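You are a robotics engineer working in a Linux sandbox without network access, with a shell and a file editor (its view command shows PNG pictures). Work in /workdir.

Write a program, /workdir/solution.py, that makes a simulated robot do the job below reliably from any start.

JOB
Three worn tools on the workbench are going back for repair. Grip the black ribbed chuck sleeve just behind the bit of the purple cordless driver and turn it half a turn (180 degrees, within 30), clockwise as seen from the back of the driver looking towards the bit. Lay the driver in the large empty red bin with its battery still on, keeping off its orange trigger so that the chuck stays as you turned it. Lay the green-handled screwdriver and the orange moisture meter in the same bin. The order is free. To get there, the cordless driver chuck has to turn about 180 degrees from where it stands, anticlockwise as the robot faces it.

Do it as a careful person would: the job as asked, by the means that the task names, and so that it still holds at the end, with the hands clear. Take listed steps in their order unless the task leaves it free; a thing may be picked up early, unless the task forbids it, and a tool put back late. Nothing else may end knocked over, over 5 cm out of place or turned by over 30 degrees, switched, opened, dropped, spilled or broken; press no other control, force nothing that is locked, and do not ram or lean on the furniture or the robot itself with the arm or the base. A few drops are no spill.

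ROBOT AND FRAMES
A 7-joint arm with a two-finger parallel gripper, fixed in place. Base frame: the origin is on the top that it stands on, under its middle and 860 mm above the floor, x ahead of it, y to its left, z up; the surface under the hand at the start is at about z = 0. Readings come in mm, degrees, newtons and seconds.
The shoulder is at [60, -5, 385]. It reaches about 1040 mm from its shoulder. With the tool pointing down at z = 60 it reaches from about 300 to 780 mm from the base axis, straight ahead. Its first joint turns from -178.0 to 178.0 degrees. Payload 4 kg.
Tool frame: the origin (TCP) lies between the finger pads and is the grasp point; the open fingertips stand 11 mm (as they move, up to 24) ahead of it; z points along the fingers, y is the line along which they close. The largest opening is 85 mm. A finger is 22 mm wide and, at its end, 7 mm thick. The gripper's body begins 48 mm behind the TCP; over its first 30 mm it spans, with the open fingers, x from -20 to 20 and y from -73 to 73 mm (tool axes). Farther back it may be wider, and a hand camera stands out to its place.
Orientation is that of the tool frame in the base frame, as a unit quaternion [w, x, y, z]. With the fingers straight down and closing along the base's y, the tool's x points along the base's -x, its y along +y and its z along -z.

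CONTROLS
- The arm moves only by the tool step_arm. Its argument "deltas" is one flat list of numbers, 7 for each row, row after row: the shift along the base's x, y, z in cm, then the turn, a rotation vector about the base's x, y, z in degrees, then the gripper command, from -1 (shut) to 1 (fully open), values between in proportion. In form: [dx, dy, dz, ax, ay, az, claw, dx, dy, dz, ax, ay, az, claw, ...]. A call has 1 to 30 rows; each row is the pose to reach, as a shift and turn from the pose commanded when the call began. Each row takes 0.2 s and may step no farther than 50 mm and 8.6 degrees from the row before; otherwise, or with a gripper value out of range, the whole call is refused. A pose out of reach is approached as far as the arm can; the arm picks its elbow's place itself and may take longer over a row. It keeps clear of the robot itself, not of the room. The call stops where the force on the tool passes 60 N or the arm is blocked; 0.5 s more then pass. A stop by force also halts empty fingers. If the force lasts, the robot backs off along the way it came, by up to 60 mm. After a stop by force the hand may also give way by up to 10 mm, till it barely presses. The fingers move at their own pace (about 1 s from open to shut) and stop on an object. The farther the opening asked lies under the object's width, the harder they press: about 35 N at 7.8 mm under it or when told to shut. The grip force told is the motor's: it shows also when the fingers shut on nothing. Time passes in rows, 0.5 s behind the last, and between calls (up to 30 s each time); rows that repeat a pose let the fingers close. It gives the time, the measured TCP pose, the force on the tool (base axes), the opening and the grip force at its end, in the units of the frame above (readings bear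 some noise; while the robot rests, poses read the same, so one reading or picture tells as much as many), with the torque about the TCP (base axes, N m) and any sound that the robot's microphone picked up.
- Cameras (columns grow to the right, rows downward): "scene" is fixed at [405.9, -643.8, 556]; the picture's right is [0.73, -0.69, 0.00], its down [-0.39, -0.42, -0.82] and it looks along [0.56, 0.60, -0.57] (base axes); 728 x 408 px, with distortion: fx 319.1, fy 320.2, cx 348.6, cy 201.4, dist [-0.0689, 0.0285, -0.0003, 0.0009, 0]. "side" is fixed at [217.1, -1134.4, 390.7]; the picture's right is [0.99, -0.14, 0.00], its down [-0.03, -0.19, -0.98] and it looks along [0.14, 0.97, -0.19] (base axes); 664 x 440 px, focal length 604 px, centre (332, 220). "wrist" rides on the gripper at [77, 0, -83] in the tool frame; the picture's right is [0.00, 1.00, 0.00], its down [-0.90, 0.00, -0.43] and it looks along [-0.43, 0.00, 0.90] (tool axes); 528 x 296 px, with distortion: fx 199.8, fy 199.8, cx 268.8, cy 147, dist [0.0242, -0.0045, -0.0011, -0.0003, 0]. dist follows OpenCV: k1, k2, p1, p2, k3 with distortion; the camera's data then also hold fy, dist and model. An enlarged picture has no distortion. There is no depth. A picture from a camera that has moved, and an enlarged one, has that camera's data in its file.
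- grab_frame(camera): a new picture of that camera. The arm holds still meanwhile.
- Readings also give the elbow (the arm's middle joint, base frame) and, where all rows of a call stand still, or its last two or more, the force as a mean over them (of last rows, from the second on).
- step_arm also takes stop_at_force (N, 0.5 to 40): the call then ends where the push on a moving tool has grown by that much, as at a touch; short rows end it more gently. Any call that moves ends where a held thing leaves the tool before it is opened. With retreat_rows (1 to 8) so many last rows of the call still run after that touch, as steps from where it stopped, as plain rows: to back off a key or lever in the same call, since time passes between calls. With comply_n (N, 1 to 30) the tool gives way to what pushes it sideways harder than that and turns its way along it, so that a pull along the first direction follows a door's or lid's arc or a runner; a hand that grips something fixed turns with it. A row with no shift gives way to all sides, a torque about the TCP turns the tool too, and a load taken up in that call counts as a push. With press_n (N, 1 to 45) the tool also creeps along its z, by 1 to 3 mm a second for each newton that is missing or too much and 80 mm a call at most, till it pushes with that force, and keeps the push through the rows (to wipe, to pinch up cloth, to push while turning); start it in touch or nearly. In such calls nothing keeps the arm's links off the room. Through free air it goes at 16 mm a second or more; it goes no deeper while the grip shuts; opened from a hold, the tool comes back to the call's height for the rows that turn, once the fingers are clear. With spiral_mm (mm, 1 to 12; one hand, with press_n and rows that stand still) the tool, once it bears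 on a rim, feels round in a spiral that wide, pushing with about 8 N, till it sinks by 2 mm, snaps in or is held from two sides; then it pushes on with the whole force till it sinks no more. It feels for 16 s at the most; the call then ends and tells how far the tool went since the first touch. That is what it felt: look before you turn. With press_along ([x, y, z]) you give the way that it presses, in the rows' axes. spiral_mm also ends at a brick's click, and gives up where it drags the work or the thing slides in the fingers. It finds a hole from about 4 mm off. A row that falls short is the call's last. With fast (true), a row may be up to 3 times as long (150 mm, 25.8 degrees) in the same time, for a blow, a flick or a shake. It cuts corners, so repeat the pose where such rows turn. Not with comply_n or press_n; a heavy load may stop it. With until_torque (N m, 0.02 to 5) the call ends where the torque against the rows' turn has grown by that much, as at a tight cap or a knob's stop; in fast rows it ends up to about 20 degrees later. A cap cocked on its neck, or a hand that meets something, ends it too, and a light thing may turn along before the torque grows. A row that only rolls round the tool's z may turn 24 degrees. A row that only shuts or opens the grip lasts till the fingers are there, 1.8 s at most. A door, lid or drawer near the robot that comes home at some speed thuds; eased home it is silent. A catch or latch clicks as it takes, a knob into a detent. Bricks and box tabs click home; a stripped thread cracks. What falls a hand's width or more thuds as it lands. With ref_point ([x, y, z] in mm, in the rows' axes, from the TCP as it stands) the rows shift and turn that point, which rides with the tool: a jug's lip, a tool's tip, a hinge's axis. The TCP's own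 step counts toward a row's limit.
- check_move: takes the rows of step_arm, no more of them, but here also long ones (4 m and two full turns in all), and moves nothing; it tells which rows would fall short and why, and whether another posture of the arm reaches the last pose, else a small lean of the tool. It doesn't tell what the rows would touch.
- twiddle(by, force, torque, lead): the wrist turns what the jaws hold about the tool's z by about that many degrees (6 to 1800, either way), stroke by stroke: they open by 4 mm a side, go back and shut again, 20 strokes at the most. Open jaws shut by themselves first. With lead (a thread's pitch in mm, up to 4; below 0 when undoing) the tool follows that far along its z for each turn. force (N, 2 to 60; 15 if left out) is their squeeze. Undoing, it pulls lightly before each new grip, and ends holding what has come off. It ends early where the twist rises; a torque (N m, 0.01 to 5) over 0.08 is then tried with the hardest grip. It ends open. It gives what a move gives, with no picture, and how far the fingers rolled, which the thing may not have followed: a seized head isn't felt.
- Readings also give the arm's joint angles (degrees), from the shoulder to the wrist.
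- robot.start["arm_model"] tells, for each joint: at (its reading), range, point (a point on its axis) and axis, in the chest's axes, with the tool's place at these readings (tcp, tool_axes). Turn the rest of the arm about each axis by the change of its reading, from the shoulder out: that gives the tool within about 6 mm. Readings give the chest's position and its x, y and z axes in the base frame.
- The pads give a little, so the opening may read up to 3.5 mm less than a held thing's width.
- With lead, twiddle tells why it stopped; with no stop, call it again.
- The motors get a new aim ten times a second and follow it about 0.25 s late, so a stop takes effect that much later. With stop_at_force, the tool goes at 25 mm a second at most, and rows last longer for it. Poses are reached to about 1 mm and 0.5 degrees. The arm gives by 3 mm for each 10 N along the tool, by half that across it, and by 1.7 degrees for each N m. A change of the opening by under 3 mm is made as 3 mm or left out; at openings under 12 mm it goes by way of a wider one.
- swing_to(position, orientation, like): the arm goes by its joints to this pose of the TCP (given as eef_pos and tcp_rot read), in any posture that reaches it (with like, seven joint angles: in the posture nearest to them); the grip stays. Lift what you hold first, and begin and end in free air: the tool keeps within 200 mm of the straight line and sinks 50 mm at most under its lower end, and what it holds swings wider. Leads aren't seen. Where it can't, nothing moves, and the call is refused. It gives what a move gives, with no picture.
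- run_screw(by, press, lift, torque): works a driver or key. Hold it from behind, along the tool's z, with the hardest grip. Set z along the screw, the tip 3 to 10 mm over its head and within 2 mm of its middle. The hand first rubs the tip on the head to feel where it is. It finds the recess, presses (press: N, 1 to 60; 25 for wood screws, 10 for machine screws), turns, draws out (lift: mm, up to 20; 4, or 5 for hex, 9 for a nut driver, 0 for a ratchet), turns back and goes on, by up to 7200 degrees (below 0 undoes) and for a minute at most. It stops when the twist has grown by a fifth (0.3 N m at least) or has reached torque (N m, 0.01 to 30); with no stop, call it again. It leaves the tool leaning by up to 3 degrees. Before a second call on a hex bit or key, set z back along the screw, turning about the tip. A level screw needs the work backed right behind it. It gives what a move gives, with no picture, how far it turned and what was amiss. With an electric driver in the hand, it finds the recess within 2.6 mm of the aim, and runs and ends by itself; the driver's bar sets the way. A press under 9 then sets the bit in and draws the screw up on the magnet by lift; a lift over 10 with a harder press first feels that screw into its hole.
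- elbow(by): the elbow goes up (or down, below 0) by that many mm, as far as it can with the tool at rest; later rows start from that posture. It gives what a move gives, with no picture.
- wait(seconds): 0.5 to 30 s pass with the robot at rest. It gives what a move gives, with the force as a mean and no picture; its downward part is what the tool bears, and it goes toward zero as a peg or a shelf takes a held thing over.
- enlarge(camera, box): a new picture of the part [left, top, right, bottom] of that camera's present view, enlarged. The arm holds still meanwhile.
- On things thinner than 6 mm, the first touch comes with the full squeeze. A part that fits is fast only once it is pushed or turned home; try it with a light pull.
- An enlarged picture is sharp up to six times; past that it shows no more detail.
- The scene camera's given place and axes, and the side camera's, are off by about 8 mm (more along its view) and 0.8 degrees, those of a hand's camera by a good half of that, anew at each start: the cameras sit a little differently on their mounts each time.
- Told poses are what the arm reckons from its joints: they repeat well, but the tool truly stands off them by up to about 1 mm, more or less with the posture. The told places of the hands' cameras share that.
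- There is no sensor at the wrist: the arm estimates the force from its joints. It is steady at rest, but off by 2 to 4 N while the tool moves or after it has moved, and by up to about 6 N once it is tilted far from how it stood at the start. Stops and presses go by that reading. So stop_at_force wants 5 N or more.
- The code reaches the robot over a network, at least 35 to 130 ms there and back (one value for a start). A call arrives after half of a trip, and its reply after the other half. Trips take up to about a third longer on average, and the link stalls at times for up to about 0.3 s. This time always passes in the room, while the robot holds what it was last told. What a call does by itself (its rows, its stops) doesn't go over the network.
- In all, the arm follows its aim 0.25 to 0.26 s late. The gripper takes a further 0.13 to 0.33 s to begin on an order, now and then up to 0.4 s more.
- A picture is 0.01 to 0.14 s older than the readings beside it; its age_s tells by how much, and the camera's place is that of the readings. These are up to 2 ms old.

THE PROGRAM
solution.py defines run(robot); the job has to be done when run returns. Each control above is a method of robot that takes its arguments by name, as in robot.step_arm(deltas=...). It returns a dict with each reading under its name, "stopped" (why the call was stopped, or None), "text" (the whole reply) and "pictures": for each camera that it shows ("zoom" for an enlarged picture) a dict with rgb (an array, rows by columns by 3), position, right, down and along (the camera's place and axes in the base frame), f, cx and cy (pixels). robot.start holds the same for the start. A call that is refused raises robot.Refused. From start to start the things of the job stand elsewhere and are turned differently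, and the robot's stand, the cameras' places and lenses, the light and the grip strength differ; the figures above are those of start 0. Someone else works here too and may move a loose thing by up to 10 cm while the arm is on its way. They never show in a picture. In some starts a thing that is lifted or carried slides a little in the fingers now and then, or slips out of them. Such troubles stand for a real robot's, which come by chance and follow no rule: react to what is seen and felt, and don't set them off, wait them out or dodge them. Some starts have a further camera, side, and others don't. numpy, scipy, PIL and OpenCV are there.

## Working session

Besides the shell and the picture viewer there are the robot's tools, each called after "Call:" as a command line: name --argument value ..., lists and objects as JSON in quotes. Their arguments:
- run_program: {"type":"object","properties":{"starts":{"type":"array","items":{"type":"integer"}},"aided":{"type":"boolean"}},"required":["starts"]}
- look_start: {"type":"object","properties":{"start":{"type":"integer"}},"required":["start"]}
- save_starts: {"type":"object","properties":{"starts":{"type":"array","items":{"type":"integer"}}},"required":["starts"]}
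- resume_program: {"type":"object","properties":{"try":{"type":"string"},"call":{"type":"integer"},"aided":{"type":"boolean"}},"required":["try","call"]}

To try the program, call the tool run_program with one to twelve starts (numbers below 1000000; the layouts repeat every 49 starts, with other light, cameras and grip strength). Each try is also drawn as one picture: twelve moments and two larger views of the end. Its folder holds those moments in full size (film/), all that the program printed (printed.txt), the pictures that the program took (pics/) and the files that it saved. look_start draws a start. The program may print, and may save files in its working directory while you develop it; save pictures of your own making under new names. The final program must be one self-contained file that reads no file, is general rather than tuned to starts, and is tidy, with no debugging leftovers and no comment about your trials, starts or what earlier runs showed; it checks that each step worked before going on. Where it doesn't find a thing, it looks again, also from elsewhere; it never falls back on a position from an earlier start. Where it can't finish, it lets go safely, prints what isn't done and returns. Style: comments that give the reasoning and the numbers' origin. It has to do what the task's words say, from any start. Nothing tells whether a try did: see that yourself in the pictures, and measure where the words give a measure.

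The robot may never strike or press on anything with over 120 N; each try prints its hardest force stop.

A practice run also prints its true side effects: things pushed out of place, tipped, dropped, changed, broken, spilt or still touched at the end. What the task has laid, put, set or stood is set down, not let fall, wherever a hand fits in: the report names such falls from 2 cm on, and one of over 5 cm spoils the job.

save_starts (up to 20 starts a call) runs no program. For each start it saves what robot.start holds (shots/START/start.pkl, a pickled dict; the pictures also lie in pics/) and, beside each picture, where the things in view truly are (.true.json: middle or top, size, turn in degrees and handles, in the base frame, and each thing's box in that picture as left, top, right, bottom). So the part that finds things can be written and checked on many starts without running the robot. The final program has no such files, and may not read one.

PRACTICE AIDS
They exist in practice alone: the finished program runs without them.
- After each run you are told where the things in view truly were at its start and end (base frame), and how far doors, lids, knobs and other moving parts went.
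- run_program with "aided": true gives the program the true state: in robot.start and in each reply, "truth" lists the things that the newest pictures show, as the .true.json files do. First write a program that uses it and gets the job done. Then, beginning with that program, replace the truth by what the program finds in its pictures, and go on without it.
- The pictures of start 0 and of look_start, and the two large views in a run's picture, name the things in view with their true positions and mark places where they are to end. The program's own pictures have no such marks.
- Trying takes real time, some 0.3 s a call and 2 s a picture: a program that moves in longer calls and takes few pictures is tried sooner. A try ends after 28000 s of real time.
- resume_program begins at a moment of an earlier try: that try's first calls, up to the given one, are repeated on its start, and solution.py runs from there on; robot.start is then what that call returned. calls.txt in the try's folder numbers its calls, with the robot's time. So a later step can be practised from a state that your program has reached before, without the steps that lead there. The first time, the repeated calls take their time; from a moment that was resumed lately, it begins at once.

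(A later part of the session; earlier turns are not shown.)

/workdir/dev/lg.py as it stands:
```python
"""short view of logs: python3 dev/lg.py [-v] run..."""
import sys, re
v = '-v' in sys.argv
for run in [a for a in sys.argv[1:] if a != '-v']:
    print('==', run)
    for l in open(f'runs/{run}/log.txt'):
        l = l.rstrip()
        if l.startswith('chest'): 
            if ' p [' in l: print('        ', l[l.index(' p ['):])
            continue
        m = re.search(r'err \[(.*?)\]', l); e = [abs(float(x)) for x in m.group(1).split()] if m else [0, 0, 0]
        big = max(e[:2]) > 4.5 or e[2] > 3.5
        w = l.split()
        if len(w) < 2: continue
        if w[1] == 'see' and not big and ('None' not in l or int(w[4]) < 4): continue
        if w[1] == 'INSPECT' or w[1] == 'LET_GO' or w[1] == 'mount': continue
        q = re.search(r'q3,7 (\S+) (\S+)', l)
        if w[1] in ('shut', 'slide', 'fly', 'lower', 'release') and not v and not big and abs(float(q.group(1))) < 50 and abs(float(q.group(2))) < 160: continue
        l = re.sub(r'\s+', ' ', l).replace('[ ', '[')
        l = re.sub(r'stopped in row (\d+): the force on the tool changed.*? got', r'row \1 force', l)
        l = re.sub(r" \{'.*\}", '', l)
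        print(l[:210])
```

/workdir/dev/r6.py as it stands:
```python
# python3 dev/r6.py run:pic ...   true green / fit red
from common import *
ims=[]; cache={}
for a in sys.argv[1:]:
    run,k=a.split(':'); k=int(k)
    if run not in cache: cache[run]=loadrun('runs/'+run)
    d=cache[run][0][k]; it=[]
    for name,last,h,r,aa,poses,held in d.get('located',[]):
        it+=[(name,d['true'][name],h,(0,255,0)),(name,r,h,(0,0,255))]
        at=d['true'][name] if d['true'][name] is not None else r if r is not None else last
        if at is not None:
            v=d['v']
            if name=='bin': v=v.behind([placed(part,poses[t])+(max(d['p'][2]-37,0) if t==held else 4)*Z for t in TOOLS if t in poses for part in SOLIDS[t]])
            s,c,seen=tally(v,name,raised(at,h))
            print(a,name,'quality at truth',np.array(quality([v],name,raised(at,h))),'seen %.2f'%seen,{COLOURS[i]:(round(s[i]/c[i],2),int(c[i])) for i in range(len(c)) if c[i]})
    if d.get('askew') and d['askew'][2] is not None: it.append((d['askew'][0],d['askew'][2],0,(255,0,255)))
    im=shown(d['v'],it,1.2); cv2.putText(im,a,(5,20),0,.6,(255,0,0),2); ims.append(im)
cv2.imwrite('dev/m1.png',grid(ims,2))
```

```bash
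cd /workdir && python3 dev/lg.py 030_start12 030_start13 | cut -c1-200 | head -110
```

```text
== 030_start12
 0 SURVEY #0
 10 see bin pic 0 [794. -28.4 83.1] err [20.1 10.7 -4.9]
 90 WORK PLACE 44.91946919715561 [686. -34.5 88.4] [0] 7s
 90 DRAG #40 score 24 bin spot [-60. 168.] az 180 lean 0 open 30 way 2 to [686. -34.5 88.4] target None
 148 CARRY #54 score 24 screwdriver spot [15 0] az 180 lean 13 open 54 way 1 to [385.1 -123.5 167.9] target [796.2 8.7 143.1]
 166 SABOTAGE screwdriver inset 16 [-47.4 153.3 70.6] z 139
 170 TROUBLE the fingers are 0 mm apart, which is not the screwdriver
 176 see screwdriver pic 21 [492.4 -93.6 147.9] err [13.5 18.3 -9.1] z59 tilt31
 176 EXAMINE #70 bin
 181 see screwdriver pic 22 [528.7 -74.9 160.5] err [-12.6 -13. 3.5] z59 tilt31
 181 EXAMINE #73 screwdriver
 194 ASKEW screwdriver pic 25 [520.5 -78. 155.7 73.6 31.8 -26.3] flat [528.7 -74.9 160.5 4. ] true [466.0, -63.0, 59.0] tilt 31 [-6.0, 124.0] 1s
 194 RIGHT #85 score 11 screwdriver spot [34 0] az 180 lean -13 open 54 way 1 to [520.5 -78. 155.7 73.6 31.8 -26.3] target [383.8 -124.3 167.4]
 205 shut p [480. -72.2 75.6] att [-10. 21.8 22.3] F [-0.2, 0.7, -2.3] gap 27.7 q3,7 -55 86 M [0.04, -0.22, 0.12] err [-12.6 -13. 3.5] z59 tilt31
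 207 stop: stopped in row 6: the held thing left the tool; the commanded pose is now the measured one p [480.6, -71.8, 121.1] F [1.3, 0.4, 1.4] q [-64.7, 57.9, -52.7, 128.0, -68.2, -15.1, 89.7] gap 0.
 207 TROUBLE the arm stopped at [481. -72. 121.]: stopped in row 6: the held thing left the tool; the commanded pose is now the measured one
 209 release p [480.6 -72. 120.9] att [-10. 21.8 22.3] F [1.5, 0.7, 0.3] gap 45.9 q3,7 -53 90 M [-0.02, 0.02, 0.04]
 215 see screwdriver pic 26 [500.8 -90.6 137.9] err [14.9 22.4 -16.1] z64 tilt35
 215 EXAMINE #96 bin
 220 see screwdriver pic 27 [543.8 -69.9 156.3] err [-14.7 -15.1 2.3] z64 tilt35
 220 EXAMINE #99 screwdriver
 233 ASKEW screwdriver pic 30 [533.4 -74.6 154. 81.3 35. -23.5] flat [543.8 -69.9 156.3 4. ] true [481.0, -56.0, 64.0] tilt 35 [-7.0, 135.0] 1s
 233 RIGHT #111 score 5 screwdriver spot [80 0] az 180 lean -13 open 26 way 1 to [533.4 -74.6 154. 81.3 35. -23.5] target [383.8 -124.3 167.4]
 251 shut p [459.3 -50.5 55.1] att [-11.9 24.4 19. ] F [-0.4, 1.3, -1.3] gap 5.6 q3,7 -57 69 M [-0.03, -0.21, 0.18] err [-14.9 -14.8 1.3] z64 tilt34
 262 fly p [310.1 -107.1 63.7] att [-13. -13. 0.1] F [1.7, 1.1, -3.6] gap 5.6 q3,7 -50 122 M [0.07, 0.36, 0.36] err [3.5 0.2 0.3] z55 tilt13
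 276 stop: ts allow a turn about the tool's z of: [360.0, 0.0]
          p [313.2, -185.4, 359.4] F [2.0, 1.3, 1.2] q [-82.1, 87.1, -147.2, 113.7, -122.5, -117.4, 175.4] gap 20.1
 276 TROUBLE the arm stopped at [313. -185. 359.]: the pose was out of reach
 288 EXAMINE #133 bin
 294 EXAMINE #136 screwdriver
 321 stop: ints allow a turn about the tool's z of: [0.0, 0.0]
          p [18.3, 154.3, 199.8] F [-2.5, -0.6, 0.0] q [41.0, 46.3, -70.6, 134.2, 32.0, 54.1, 110.3] gap 20.1
 324 stop: ints allow a turn about the tool's z of: [0.0, 0.0]
          p [18.0, 154.4, 360.1] F [-0.4, 0.7, -2.0] q [20.0, 33.0, -98.2, 118.8, 11.7, 82.5, 120.5] gap 20.1
 324 TROUBLE the arm stopped at [18. 154. 360.]: the pose was out of reach
 340 EXAMINE #154 screwdriver
 361 stop: s allow a turn about the tool's z of: [0.0, -230.0]
          p [85.4, 166.9, 200.3] F [-0.2, 2.6, -0.9] q [90.0, 23.9, -12.9, 134.9, 19.7, 47.6, -174.9] gap 20.1
 372 ASKEW screwdriver pic 40 None flat [385.8 -127.5 165.8 0. ] true [330.0, -115.0, 15.0] tilt 0 [0.0, 31.0] 0s
 372 CARRY #170 score 24 screwdriver spot [15 0] az 180 lean 13 open 54 way 1 to [385.8 -127.5 165.8] target [795.8 8.4 143.1]
 428 CARRY #194 score 15 meter spot [8 0] az 0 lean 0 open 76 way 1 to [500.1 233.7 30. ] target [674.4 27.3 -47.9]
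 443 stop: stopped in row 5: the held thing left the tool; the commanded pose is now the measured one p [522.1, 221.8, 77.9] F [1.2, 1.9, -0.4] q [31.9, 52.0, 10.4, 93.4, -14.1, 35.8, 9.6] gap 26.4
 443 TROUBLE the arm stopped at [522. 222. 78.]: stopped in row 5: the held thing left the tool; the commanded pose is now the measured one
 451 EXAMINE #209 bin
 457 EXAMINE #212 meter
 470 ASKEW meter pic 52 None flat [503.3 237.5 32. 0. ] true [504.0, 236.0, 14.0] tilt 0 [0.0, 28.0] 1s
 470 CARRY #224 score 17 meter spot [8 0] az 0 lean 0 open 76 way 1 to [503.3 237.5 32. ] target [674.4 27.3 -47.9]
 509 DRAG #244 score 23 driver spot [110 85] az 0 lean 0 open 57 way 2 to [615.3 393.8 -180. ] target None
 622 TURN_CHUCK #269
 668 CARRY #290 score 19 driver spot [0 -2] az 264 lean 24 open 72 way 4 to [575.6 361.3 163.7] target [683.7 -101.9 89.1]
 728 SABOTAGE driver inset 12 [136. 54.5 33.9] z 149
 734 TROUBLE the fingers are 0 mm apart, which is not the driver
 739 EXAMINE #311 bin
 744 see driver pic 66 [643.3 156.9 132.1] err [-10.5 8.7 4.4] z79 tilt109
 744 EXAMINE #315 driver
 751 ASKEW driver pic 69 [633.2 159. 126.6 41.7 1.7 18.4] flat [643.3 156.9 132.1 0. ] true [618.0, 168.0, 79.0] tilt 109 [16.0, 142.0] 2s
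 751 RIGHT #321 score 4 driver spot [0 -2] az 264 lean 24 open 72 way 1 to [633.2 159. 126.6 41.7 1.7 18.4] target [678.7 -101.8 88.6]
 764 shut p [642.5 169. 77.4] att [31.2 6.1 -3.1] F [2.6, 3.7, -1.0] gap 43.9 q3,7 15 28 M [0.2, 0.66, 0.13] turned 180 true 180.0 err [-10.5 8.7 4.4] z79 tilt109
 791 DRAG #336 score 22 bin spot [-100. 168.] az 180 lean 0 open 30 way 2 to [773. -16.5 87.6] target None
 797 see bin pic 73 [685.2 -27.5 87.8] err [-6.5 -0. -0.2]
 846 END turned 180.15463034492646 true 180.0 home [784. -6.5 88.4] cpu 51
== 030_start13
 0 SURVEY #0
 10 see driver pic 0 [646.5 491.2 -179.8] err [2.5 -6.2 0.2] z34 tilt90
 81 WORK PLACE 40.95942946769762 [702. -29.5 179.5] [5] 3s
 81 CARRY #38 score 22 screwdriver spot [15 0] az 180 lean 0 open 54 way 1 to [531.3 25.8 161.6] target [441.3 25.8 161.6]
 107 see screwdriver pic 16 [526.4 26.6 161.6] err [5.2 2. -1.4] z15 tilt0
 112 shut p [512.5 31.4 27.6] att [-18.4 0.1 -0.5] F [0.8, -0.6, 0.9] gap 32.5 q3,7 -11 -44 M [0.35, -0.23, -0.05] err [4.8 0.1 1.6] z15 tilt0
 112 see screwdriver pic 17 [524.4 24.5 159.5] err [6. 2.7 -0.5] z15 tilt0
 112 slide p [512.5 31.4 27.6] att [-18.4 0.1 -0.5] F [0.8, -0.6, 0.9] gap 32.5 q3,7 -11 -44 M [0.35, -0.23, -0.05] err [6. 2.7 -0.5] z15 tilt0
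 118 fly p [430.2 31.6 61.1] att [-16.4 -0. 0.1] F [0.4, -0.3, -1.0] gap 32.5 q3,7 -9 -47 M [0.18, -0.09, 0.07] err [6.1 2.8 -0.5] z49 tilt0
 136 DRAG #59 score 25 bin spot [148. 93.3] az 90 lean 0 open 30 way 2 to [702. -29.5 179.5] target None
 167 CARRY #73 score 22 screwdriver spot [15 0] az 180 lean 13 open 54 way 1 to [443.9 26.3 161.4] target [790.9 -74.6 -134.9]
 174 see screwdriver pic 24 None
 174 TROUBLE the screwdriver does not show under the hand as it should
 186 CARRY #86 score 22 screwdriver spot [15 0] az 180 lean 26 open 54 way 1 to [443.3 105.3 160.5] target [790.9 -74.6 -134.9]
 198 shut p [427.6 110.2 29.4] att [-19.1 26. 0. ] F [-2.0, 1.3, 0.2] gap 33.2 q3,7 -27 -173 M [0.02, -0.59, 0.18] err [-0.4 0.4 0.8] z15 tilt0
 198 slide p [427.6 110.2 29.4] att [-19.1 26. 0. ] F [-2.0, 1.3, 0.2] gap 33.2 q3,7 -27 -173 M [0.02, -0.59, 0.18] err [-1.6 1.9 -0.8] z15 tilt0
 203 SABOTAGE screwdriver inset -1 [150.5 -78.4 -1.7] z 139
 207 TROUBLE the fingers are 0 mm apart, which is not the screwdriver
 213 EXAMINE #102 bin
 218 see screwdriver pic 30 [537.3 43.3 175.4] err [-4.2 10.8 -5.6] z54 tilt25
 218 EXAMINE #105 screwdriver
 232 ASKEW screwdriver pic 33 [539.7 47.6 179.8 63.7 23.2 21.3] flat [537.3 43.3 175.4 0. ] true [482.0, 53.0, 54.0] tilt 25 [-4.0, 112.0] 1s
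 232 RIGHT #117 score 18 screwdriver spot [34 0] az 180 lean -13 open 54 way 1 to [539.7 47.6 179.8 63.7 23.2 21.3] target [446.8 101.7 159.2]
 244 shut p [501.6 56.6 72.6] att [-8.9 12.2 -19.7] F [-0.5, 0.6, -2.2] gap 29.2 q3,7 -28 -93 M [0.23, -0.22, 0.07] err [-4.3 9.7 -4.6] z54 tilt25
 249 see screwdriver pic 34 [526.3 54.7 177.7] err [5.6 1.4 -1.3] z141 tilt22
 252 fly p [423.1 111.4 123.5] att [-18.9 -12.7 -0. ] F [2.2, -0.3, -2.3] gap 29.2 q3,7 -46 -67 M [0.17, 0.18, 0.1] err [5.8 1. -1.7] z113 tilt22
 252 see screwdriver pic 35 [446.6 101. 158.2] err [5.1 1.8 -2.8] z113 tilt22
 259 lower p [423.3 111.4 27. ] att [-18. -13.1 0.3] F [-0.1, 1.2, -0.8] gap 29.2 q3,7 -38 -70 M [0.13, -0.17, 0.25] err [4.8 1. -2.8] z17 tilt23
 268 CARRY #134 score 22 screwdriver spot [15 0] az 180 lean 26 open 54 way 1 to [454.9 105.9 161.5] target [791.3 -74.6 -134.9]
 279 shut p [438.2 112.1 29.6] att [-18.7 26.2 -0.1] F [-4.0, 2.6, -0.3] gap 33.2 q3,7 -33 -166 M [0.04, -0.76, 0.04] err [-1.8 0.7 0.5] z15 tilt0
 279 slide p [438.2 112.1 29.6] att [-18.7 26.2 -0.1] F [-4.0, 2.6, -0.3] gap 33.2 q3,7 -33 -166 M [0.04, -0.76, 0.04] err [-1.4 2.2 -0.8] z15 tilt0
 292 fly p [777.3 -87.1 131.3] att [46.1 26.1 -0. ] F [-1.9, 1.7, -1.1] gap 33.2 q3,7 -69 39 M [-0.02, -0.15, -0.28] err [-0.6 1.6 -1. ] z116 tilt0
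 299 lower p [776.5 -88.3 33.9] att [45.4 26.1 0. ] F [-4.0, -0.8, 4.6] gap 33.2 q3,7 -66 40 M [0.3, -0.37, 0.04] err [-1.9 1.6 0.4] z19 tilt0
 301 release p [776.5 -88.4 33.9] att [45.3 26.1 0. ] F [-2.1, -0.8, 1.2] gap 46.4 q3,7 -66 40 M [0.24, -0.36, 0.02]
 314 CARRY #156 score 13 meter spot [8 0] az 180 lean 0 open 76 way 1 to [429.2 324.8 -119.5] target [764.1 0. -160.9]
 326 shut p [425.9 317.1 25. ] att [61.1 -0.1 0.1] F [-1.8, -0.2, -1.1] gap 55.9 q3,7 -53 -34 M [0.39, -0.36, 0.2] err [0.5 -0.2 -0.2] z14 tilt0
 326 slide p [425.9 317.1 25. ] att [61.1 -0.1 0.1] F [-1.8, -0.2, -1.1] gap 55.9 q3,7 -53 -34 M [0.39, -0.36, 0.2] err [-0.2 0.6 -0.2] z14 tilt0
 329 stop: stopped in row 4: the held thing left the tool; the commanded pose is now the measured one p [426.0, 317.3, 87.0] F [-1.6, -0.3, -1.7] q [8.7, 66.0, -57.7, 97.4, 66.0, 57.5, -30.8] gap 35.2
 329 TROUBLE the arm stopped at [426. 317. 87.]: stopped in row 4: the held thing left the tool; the commanded pose is now the measured one
 332 release p [426. 317.1 86.9] att [61. -0. 0.2] F [-1.9, -0.6, -1.9] gap 70.4 q3,7 -58 -31 M [0.21, -0.26, -0.03]
 339 EXAMINE #171 bin
 347 EXAMINE #174 meter
 360 ASKEW meter pic 48 None flat [432.3 329.4 -117.4 0. ] true [433.0, 329.0, 14.0] tilt 0 [0.0, 28.0] 1s
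 360 CARRY #186 score 21 meter spot [24 0] az 180 lean 0 open 76 way 2 to [420.3 317.4 -117.4] target [765.4 -0.3 -161.1]
 415 DRAG #211 score 25 driver spot [110 85] az 0 lean 0 open 57 way 2 to [585.3 435.3 -179.8] target None
 497 TURN_CHUCK #231
 544 CARRY #252 score 14 driver spot [0 -2] az 84 lean -12 open 72 way 6 to [521.1 386.5 179.3] target [624.8 -26.3 -2.1]
```

```bash
cd /workdir && python3 dev/lg.py 030_start13 | cut -c1-220 | awk '$1>=544' | head -32; python3 dev/lg.py 030_start8 | cut -c1-200 | awk '$1>=220' | grep -v ' see \| release ' | head -40
```

```text
== 030_start13
 544 CARRY #252 score 14 driver spot [0 -2] az 84 lean -12 open 72 way 6 to [521.1 386.5 179.3] target [624.8 -26.3 -2.1]
 619 SABOTAGE driver inset -20 [121. -189.6 96.4] z 150
 624 TROUBLE the fingers are 0 mm apart, which is not the driver
 631 EXAMINE #276 bin
 635 EXAMINE #278 driver
 642 ASKEW driver pic 64 [557.1 170.3 -82.1 40.8 -0.3 17.1] flat [546.5 170.5 -81. 0. ] true [566.0, 157.0, 79.0] tilt 109 [16.0, 142.0] 1s
 642 RIGHT #284 score -4 driver spot [0 -2] az 84 lean -12 open 72 way 1 to [557.1 170.3 -82.1 40.8 -0.3 17.1] target [624.8 -22.9 -0.1]
 652 stop: row 8 force p [544.7, 168.6, 85.9] F [-2.6, -0.4, 0.3] q [24.3, 49.0, 7.9, 99.5, -12.6, 26.8, -6.3] gap 72.8
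 654 stop: row 3 force p [545.4, 163.9, 83.7] F [-1.7, -0.2, 2.1] q [25.2, 49.6, 9.2, 98.6, -12.2, 28.2, -7.5] gap 73.3
 654 TROUBLE a finger met something beside the driver
 660 EXAMINE #292 bin
 664 see driver pic 66 [553. 170.2 -81.3] err [-0.7 10.2 0.7] z79 tilt109
 664 EXAMINE #294 driver
 672 ASKEW driver pic 69 [557.7 170.6 -82.6 41.3 -0.7 18.2] flat [553. 170.2 -81.3 0. ] true [566.0, 157.0, 79.0] tilt 109 [16.0, 142.0] 2s
 672 RIGHT #300 score -3 driver spot [0 -2] az 84 lean 0 open 72 way 1 to [557.7 170.6 -82.6 41.3 -0.7 18.2] target [625.2 -22.9 -0.1]
 682 stop: row 8 force p [541.3, 169.4, 84.2] F [-1.7, 0.3, -0.1] q [28.8, 46.9, 8.7, 112.6, -3.0, 3.8, -19.3] gap 72.4
 683 stop: row 2 force p [542.6, 166.5, 83.3] F [-2.6, 0.8, -1.0] q [28.5, 47.1, 8.7, 112.6, -3.2, 3.4, -19.4] gap 73.3
 683 TROUBLE a finger met something beside the driver
 689 EXAMINE #308 bin
 693 see driver pic 71 [550.6 170.3 -81.6] err [-1.1 7.8 0.4] z79 tilt109
 693 EXAMINE #310 driver
 700 ASKEW driver pic 74 [557.5 170.7 -82.3 41.3 -0.5 18.1] flat [550.6 170.3 -81.6 0. ] true [566.0, 157.0, 79.0] tilt 109 [16.0, 142.0] 2s
 700 RIGHT #316 score -3 driver spot [0 -2] az 84 lean 0 open 72 way 1 to [557.5 170.7 -82.3 41.3 -0.5 18.1] target [625.2 -22.9 -0.1]
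 710 stop: row 8 force p [541.1, 169.5, 84.8] F [-2.4, 0.0, 0.1] q [27.0, 46.7, 6.7, 112.8, 6.9, 3.3, -28.3] gap 72.4
 712 TROUBLE a finger met something beside the driver
 717 EXAMINE #324 bin
 722 see driver pic 76 [552.3 170.6 -81.6] err [-1.3 8.6 0.4] z79 tilt109
 722 EXAMINE #326 driver
 729 ASKEW driver pic 79 [556.9 171.4 -81.5 41.2 0.5 17.6] flat [552.3 170.6 -81.6 0. ] true [567.0, 158.0, 79.0] tilt 109 [16.0, 142.0] 2s
 729 RIGHT #332 score -3 driver spot [0 -2] az 84 lean 0 open 72 way 1 to [556.9 171.4 -81.5 41.2 0.5 17.6] target [625.6 -22.9 -0.1]
 739 stop: row 8 force p [540.6, 168.3, 85.3] F [-1.6, 1.3, 0.4] q [23.6, 46.5, 3.4, 112.4, 15.2, 4.3, -33.9] gap 72.8
== 030_start8
 220 SABOTAGE screwdriver inset -5 [-153.7 73.2 -151.5] z 139
 224 TROUBLE the fingers are 0 mm apart, which is not the screwdriver
 229 EXAMINE #110 bin
 237 EXAMINE #117 screwdriver
 252 ASKEW screwdriver pic 38 None flat [507.1 107.5 -135.3 0. ] true [467.0, 66.0, 15.0] tilt 22 [-6.0, 36.0] 1s
 252 CARRY #129 score 18 screwdriver spot [34 0] az 180 lean 26 open 54 way 1 to [507.1 107.5 -135.3] target [795.2 -73.2 -135.3]
 297 lower p [766.4 -100.9 34.3] att [44.8 26.1 0.1] F [-1.4, -0.8, 6.2] gap 30.4 q3,7 7 91 M [0.03, 0.27, 0.02] err [-5.7 -1.1 1.4] z19 tilt22
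 310 CARRY #154 score 21 meter spot [24 0] az 180 lean 0 open 76 way 1 to [544.4 285.3 -2.3] target [770.4 0.6 -161.8]
 332 SABOTAGE meter inset -19 [-62.4 187.7 -69.5] z 127
 336 TROUBLE the fingers are 0 mm apart, which is not the meter
 347 EXAMINE #172 bin
 352 EXAMINE #175 meter
 365 ASKEW meter pic 50 None flat [634.4 214.5 -27.9 0. ] true [636.0, 212.0, 14.0] tilt 0 [0.0, 28.0] 1s
 365 CARRY #187 score 6 meter spot [8 0] az 0 lean 25 open 66 way 1 to [634.4 214.5 -27.9] target [766.5 -0.4 18.4]
 403 DRAG #207 score 25 driver spot [110 85] az 0 lean 0 open 57 way 2 to [604.1 411.7 -179.8] target None
 513 TURN_CHUCK #231
 559 CARRY #252 score 14 driver spot [0 -2] az 84 lean -12 open 72 way 6 to [539.1 365.8 -179.5] target [629.5 -21.8 -2.6]
 633 SABOTAGE driver inset 0 [-113.4 169. -77.6] z 151
 638 TROUBLE the fingers are 0 mm apart, which is not the driver
 645 EXAMINE #277 bin
 651 EXAMINE #281 driver
 667 ASKEW driver pic 67 [522.1 147.9 -98.9 40.1 0.1 17.6] flat [521.7 146.8 -98.4 0. ] true [527.0, 130.0, 79.0] tilt 109 [16.0, 142.0] 1s
 667 RIGHT #290 score 27 driver spot [0 -2] az 84 lean -12 open 72 way 1 to [522.1 147.9 -98.9 40.1 0.1 17.6] target [538.8 365.4 -179.5]
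 679 shut p [509.2 149.1 75.1] att [-14.5 5.8 1.6] F [-2.3, 0.3, 1.9] gap 44.0 q3,7 -12 -62 M [-0.23, -0.06, 0.41] turned 181 true 177.8 err [-0.2 13. 0.2] z79 tilt109
 691 fly p [534.1 364.8 78.2] att [-97. -11.8 -0.2] F [0.7, -1.1, -13.8] gap 44.0 q3,7 -5 -122 M [-0.14, -0.04, -0.07] turned 181 true 177.8 err [-4.8 -2.8 0.9] z75 tilt91
 706 CARRY #305 score 15 driver spot [0 -2] az 84 lean 0 open 72 way 2 to [519.3 349.8 -179.8] target [630.3 -20.7 -0.8]
 764 DRAG #326 score 25 bin spot [-148. 0.] az 270 lean 0 open 30 way 2 to [809.6 -22.8 -0.8] target None
 827 END turned 180.5728979420975 true 177.8 home [815.6 -12.9 -0.3] cpu 56
```

```bash
cd /workdir && python3 dev/r6.py 030_start6:65 030_start6:67 030_start6:68 030_start6:69 030_start13:62 030_start13:64 > /dev/null; cat src/a_geometry.py | sed -n 20,142p
```

```text
class Trouble(Exception):
    """A step did not work out; the message says what was seen or felt."""


# ------------------------------------------------------------------------------------------
# Geometry
# ------------------------------------------------------------------------------------------

def turn(axis, degrees):
    """Rotation matrix about a unit axis."""
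    x, y, z = axis
    k = np.array([[0, -z, y], [z, 0, -x], [-y, x, 0]])
    a = np.radians(degrees)
    return np.eye(3) + np.sin(a) * k + (1 - np.cos(a)) * k @ k


def rotvec(R):
    return Rotation.from_matrix(R).as_rotvec(degrees=True)


def from_rotvec(v):
    return Rotation.from_rotvec(v, degrees=True).as_matrix()


def from_quaternion(q):
    return Rotation.from_quat(np.roll(q, -1)).as_matrix()


def wrap(degrees):
    return (degrees + 180) % 360 - 180


def heading(degrees):
    return np.array([np.cos(np.radians(degrees)), np.sin(np.radians(degrees)), 0])


def bearing(v):
    return np.degrees(np.arctan2(v[1], v[0]))


def axes_of(pose):
    R = turn(Z, pose[2])
    return R @ turn(Y, pose[4]) @ turn(X, pose[5]) if any(pose[4:]) else R


def placed(points, pose):
    """Points of a thing's own frame in the base frame, for the thing lying at this pose."""
    return np.asarray(points, float) @ axes_of(pose).T + (pose[0], pose[1], sum(pose[3:4]))


def raised(pose, height):
    return np.array([*pose[:3], height, 0, 0])


def compose(outer, inner):
    """The pose that `inner`, given in the frame of `outer`, has in the base frame."""
    x, y, _ = placed((inner[0], inner[1], 0), outer[:3])
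    return np.array([x, y, wrap(outer[2] + inner[2]), *outer[3:]])


def inverse(pose):
    return compose((0, 0, -pose[2]), (-pose[0], -pose[1], 0))


def blend(a, b, share):
    """The pose this share of the way from a to b, turning the shorter way."""
    return np.asarray(a) + share * np.array([b[0] - a[0], b[1] - a[1], wrap(b[2] - a[2])])


def apart(a, b, lever=80):
    """How far two poses differ in mm, a turn counting as its way at the end of this lever."""
    return np.hypot(b[0] - a[0], b[1] - a[1]) + lever * np.radians(abs(wrap(b[2] - a[2])))


def box(x, y, z):
    """Corners of a box, from its three (low, high) spans."""
    return np.array(list(itertools.product(x, y, z)), float)


def rod(*rings):
    """Corners of a round part along x, from rings of (x, y, z, radius)."""
    a = np.radians(np.arange(0, 360, 30))
    return np.vstack([np.c_[np.full(12, x), y + r * np.cos(a), z + r * np.sin(a)]
                      for x, y, z, r in rings])


def hand(azimuth, lean=0, roll=0):
    """Tool orientation with the fingers down and the camera's side towards the azimuth.

    lean tips the wrist away from the camera's side, which keeps the pads upright;
    roll tips it sideways, about the level line of the azimuth."""
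    return turn(Z, azimuth) @ turn(X, roll) @ turn(Y, -lean) @ np.diag([1.0, -1, -1])


def tip_ahead(gap):
    """How far the fingertips stand ahead of the TCP: 11 when open, 24 when shut, since each
    finger swings on a 57 mm link."""
    return np.sqrt(57.1 ** 2 - (gap / 2 - 5) ** 2) - 32


def finger_parts(gap):
    """Convex parts of both fingers and the palm in the tool frame, at this opening."""
    g, tip = gap / 2, tip_ahead(gap)
    swing = np.arctan2(tip + 32, g - 5) - np.radians(49 + 6.8)
    knee = (30.6 + 31.7 * np.cos(swing), -83.5 + 31.7 * np.sin(swing))
    heel = (g + 25.7, tip - 51)

    def link(half_width, *joints):
        return np.vstack([box((-half_width, half_width), (y - 6, y + 6), (z - 6, z + 6))
                          for y, z in joints])

    finger = [np.vstack([box((-11, 11), (g, g + 7), (tip,)), box((-11, 11), (g, g + 14), (tip - 37,))]),
              link(14, (g + 7, tip - 38), heel), link(14, heel, knee),
              link(20, (g + 8, tip - 46), (13, -77))]
    return finger + [part * (1, -1, 1) for part in finger] + [box((-20, 20), (-36, 36), (-80, -48))]


SHOULDER = np.array([60.0, 0, 385])


def radius(p):
    """Level distance from the arm's first axis."""
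    return np.hypot(p[0] - SHOULDER[0], p[1] - SHOULDER[1])
```

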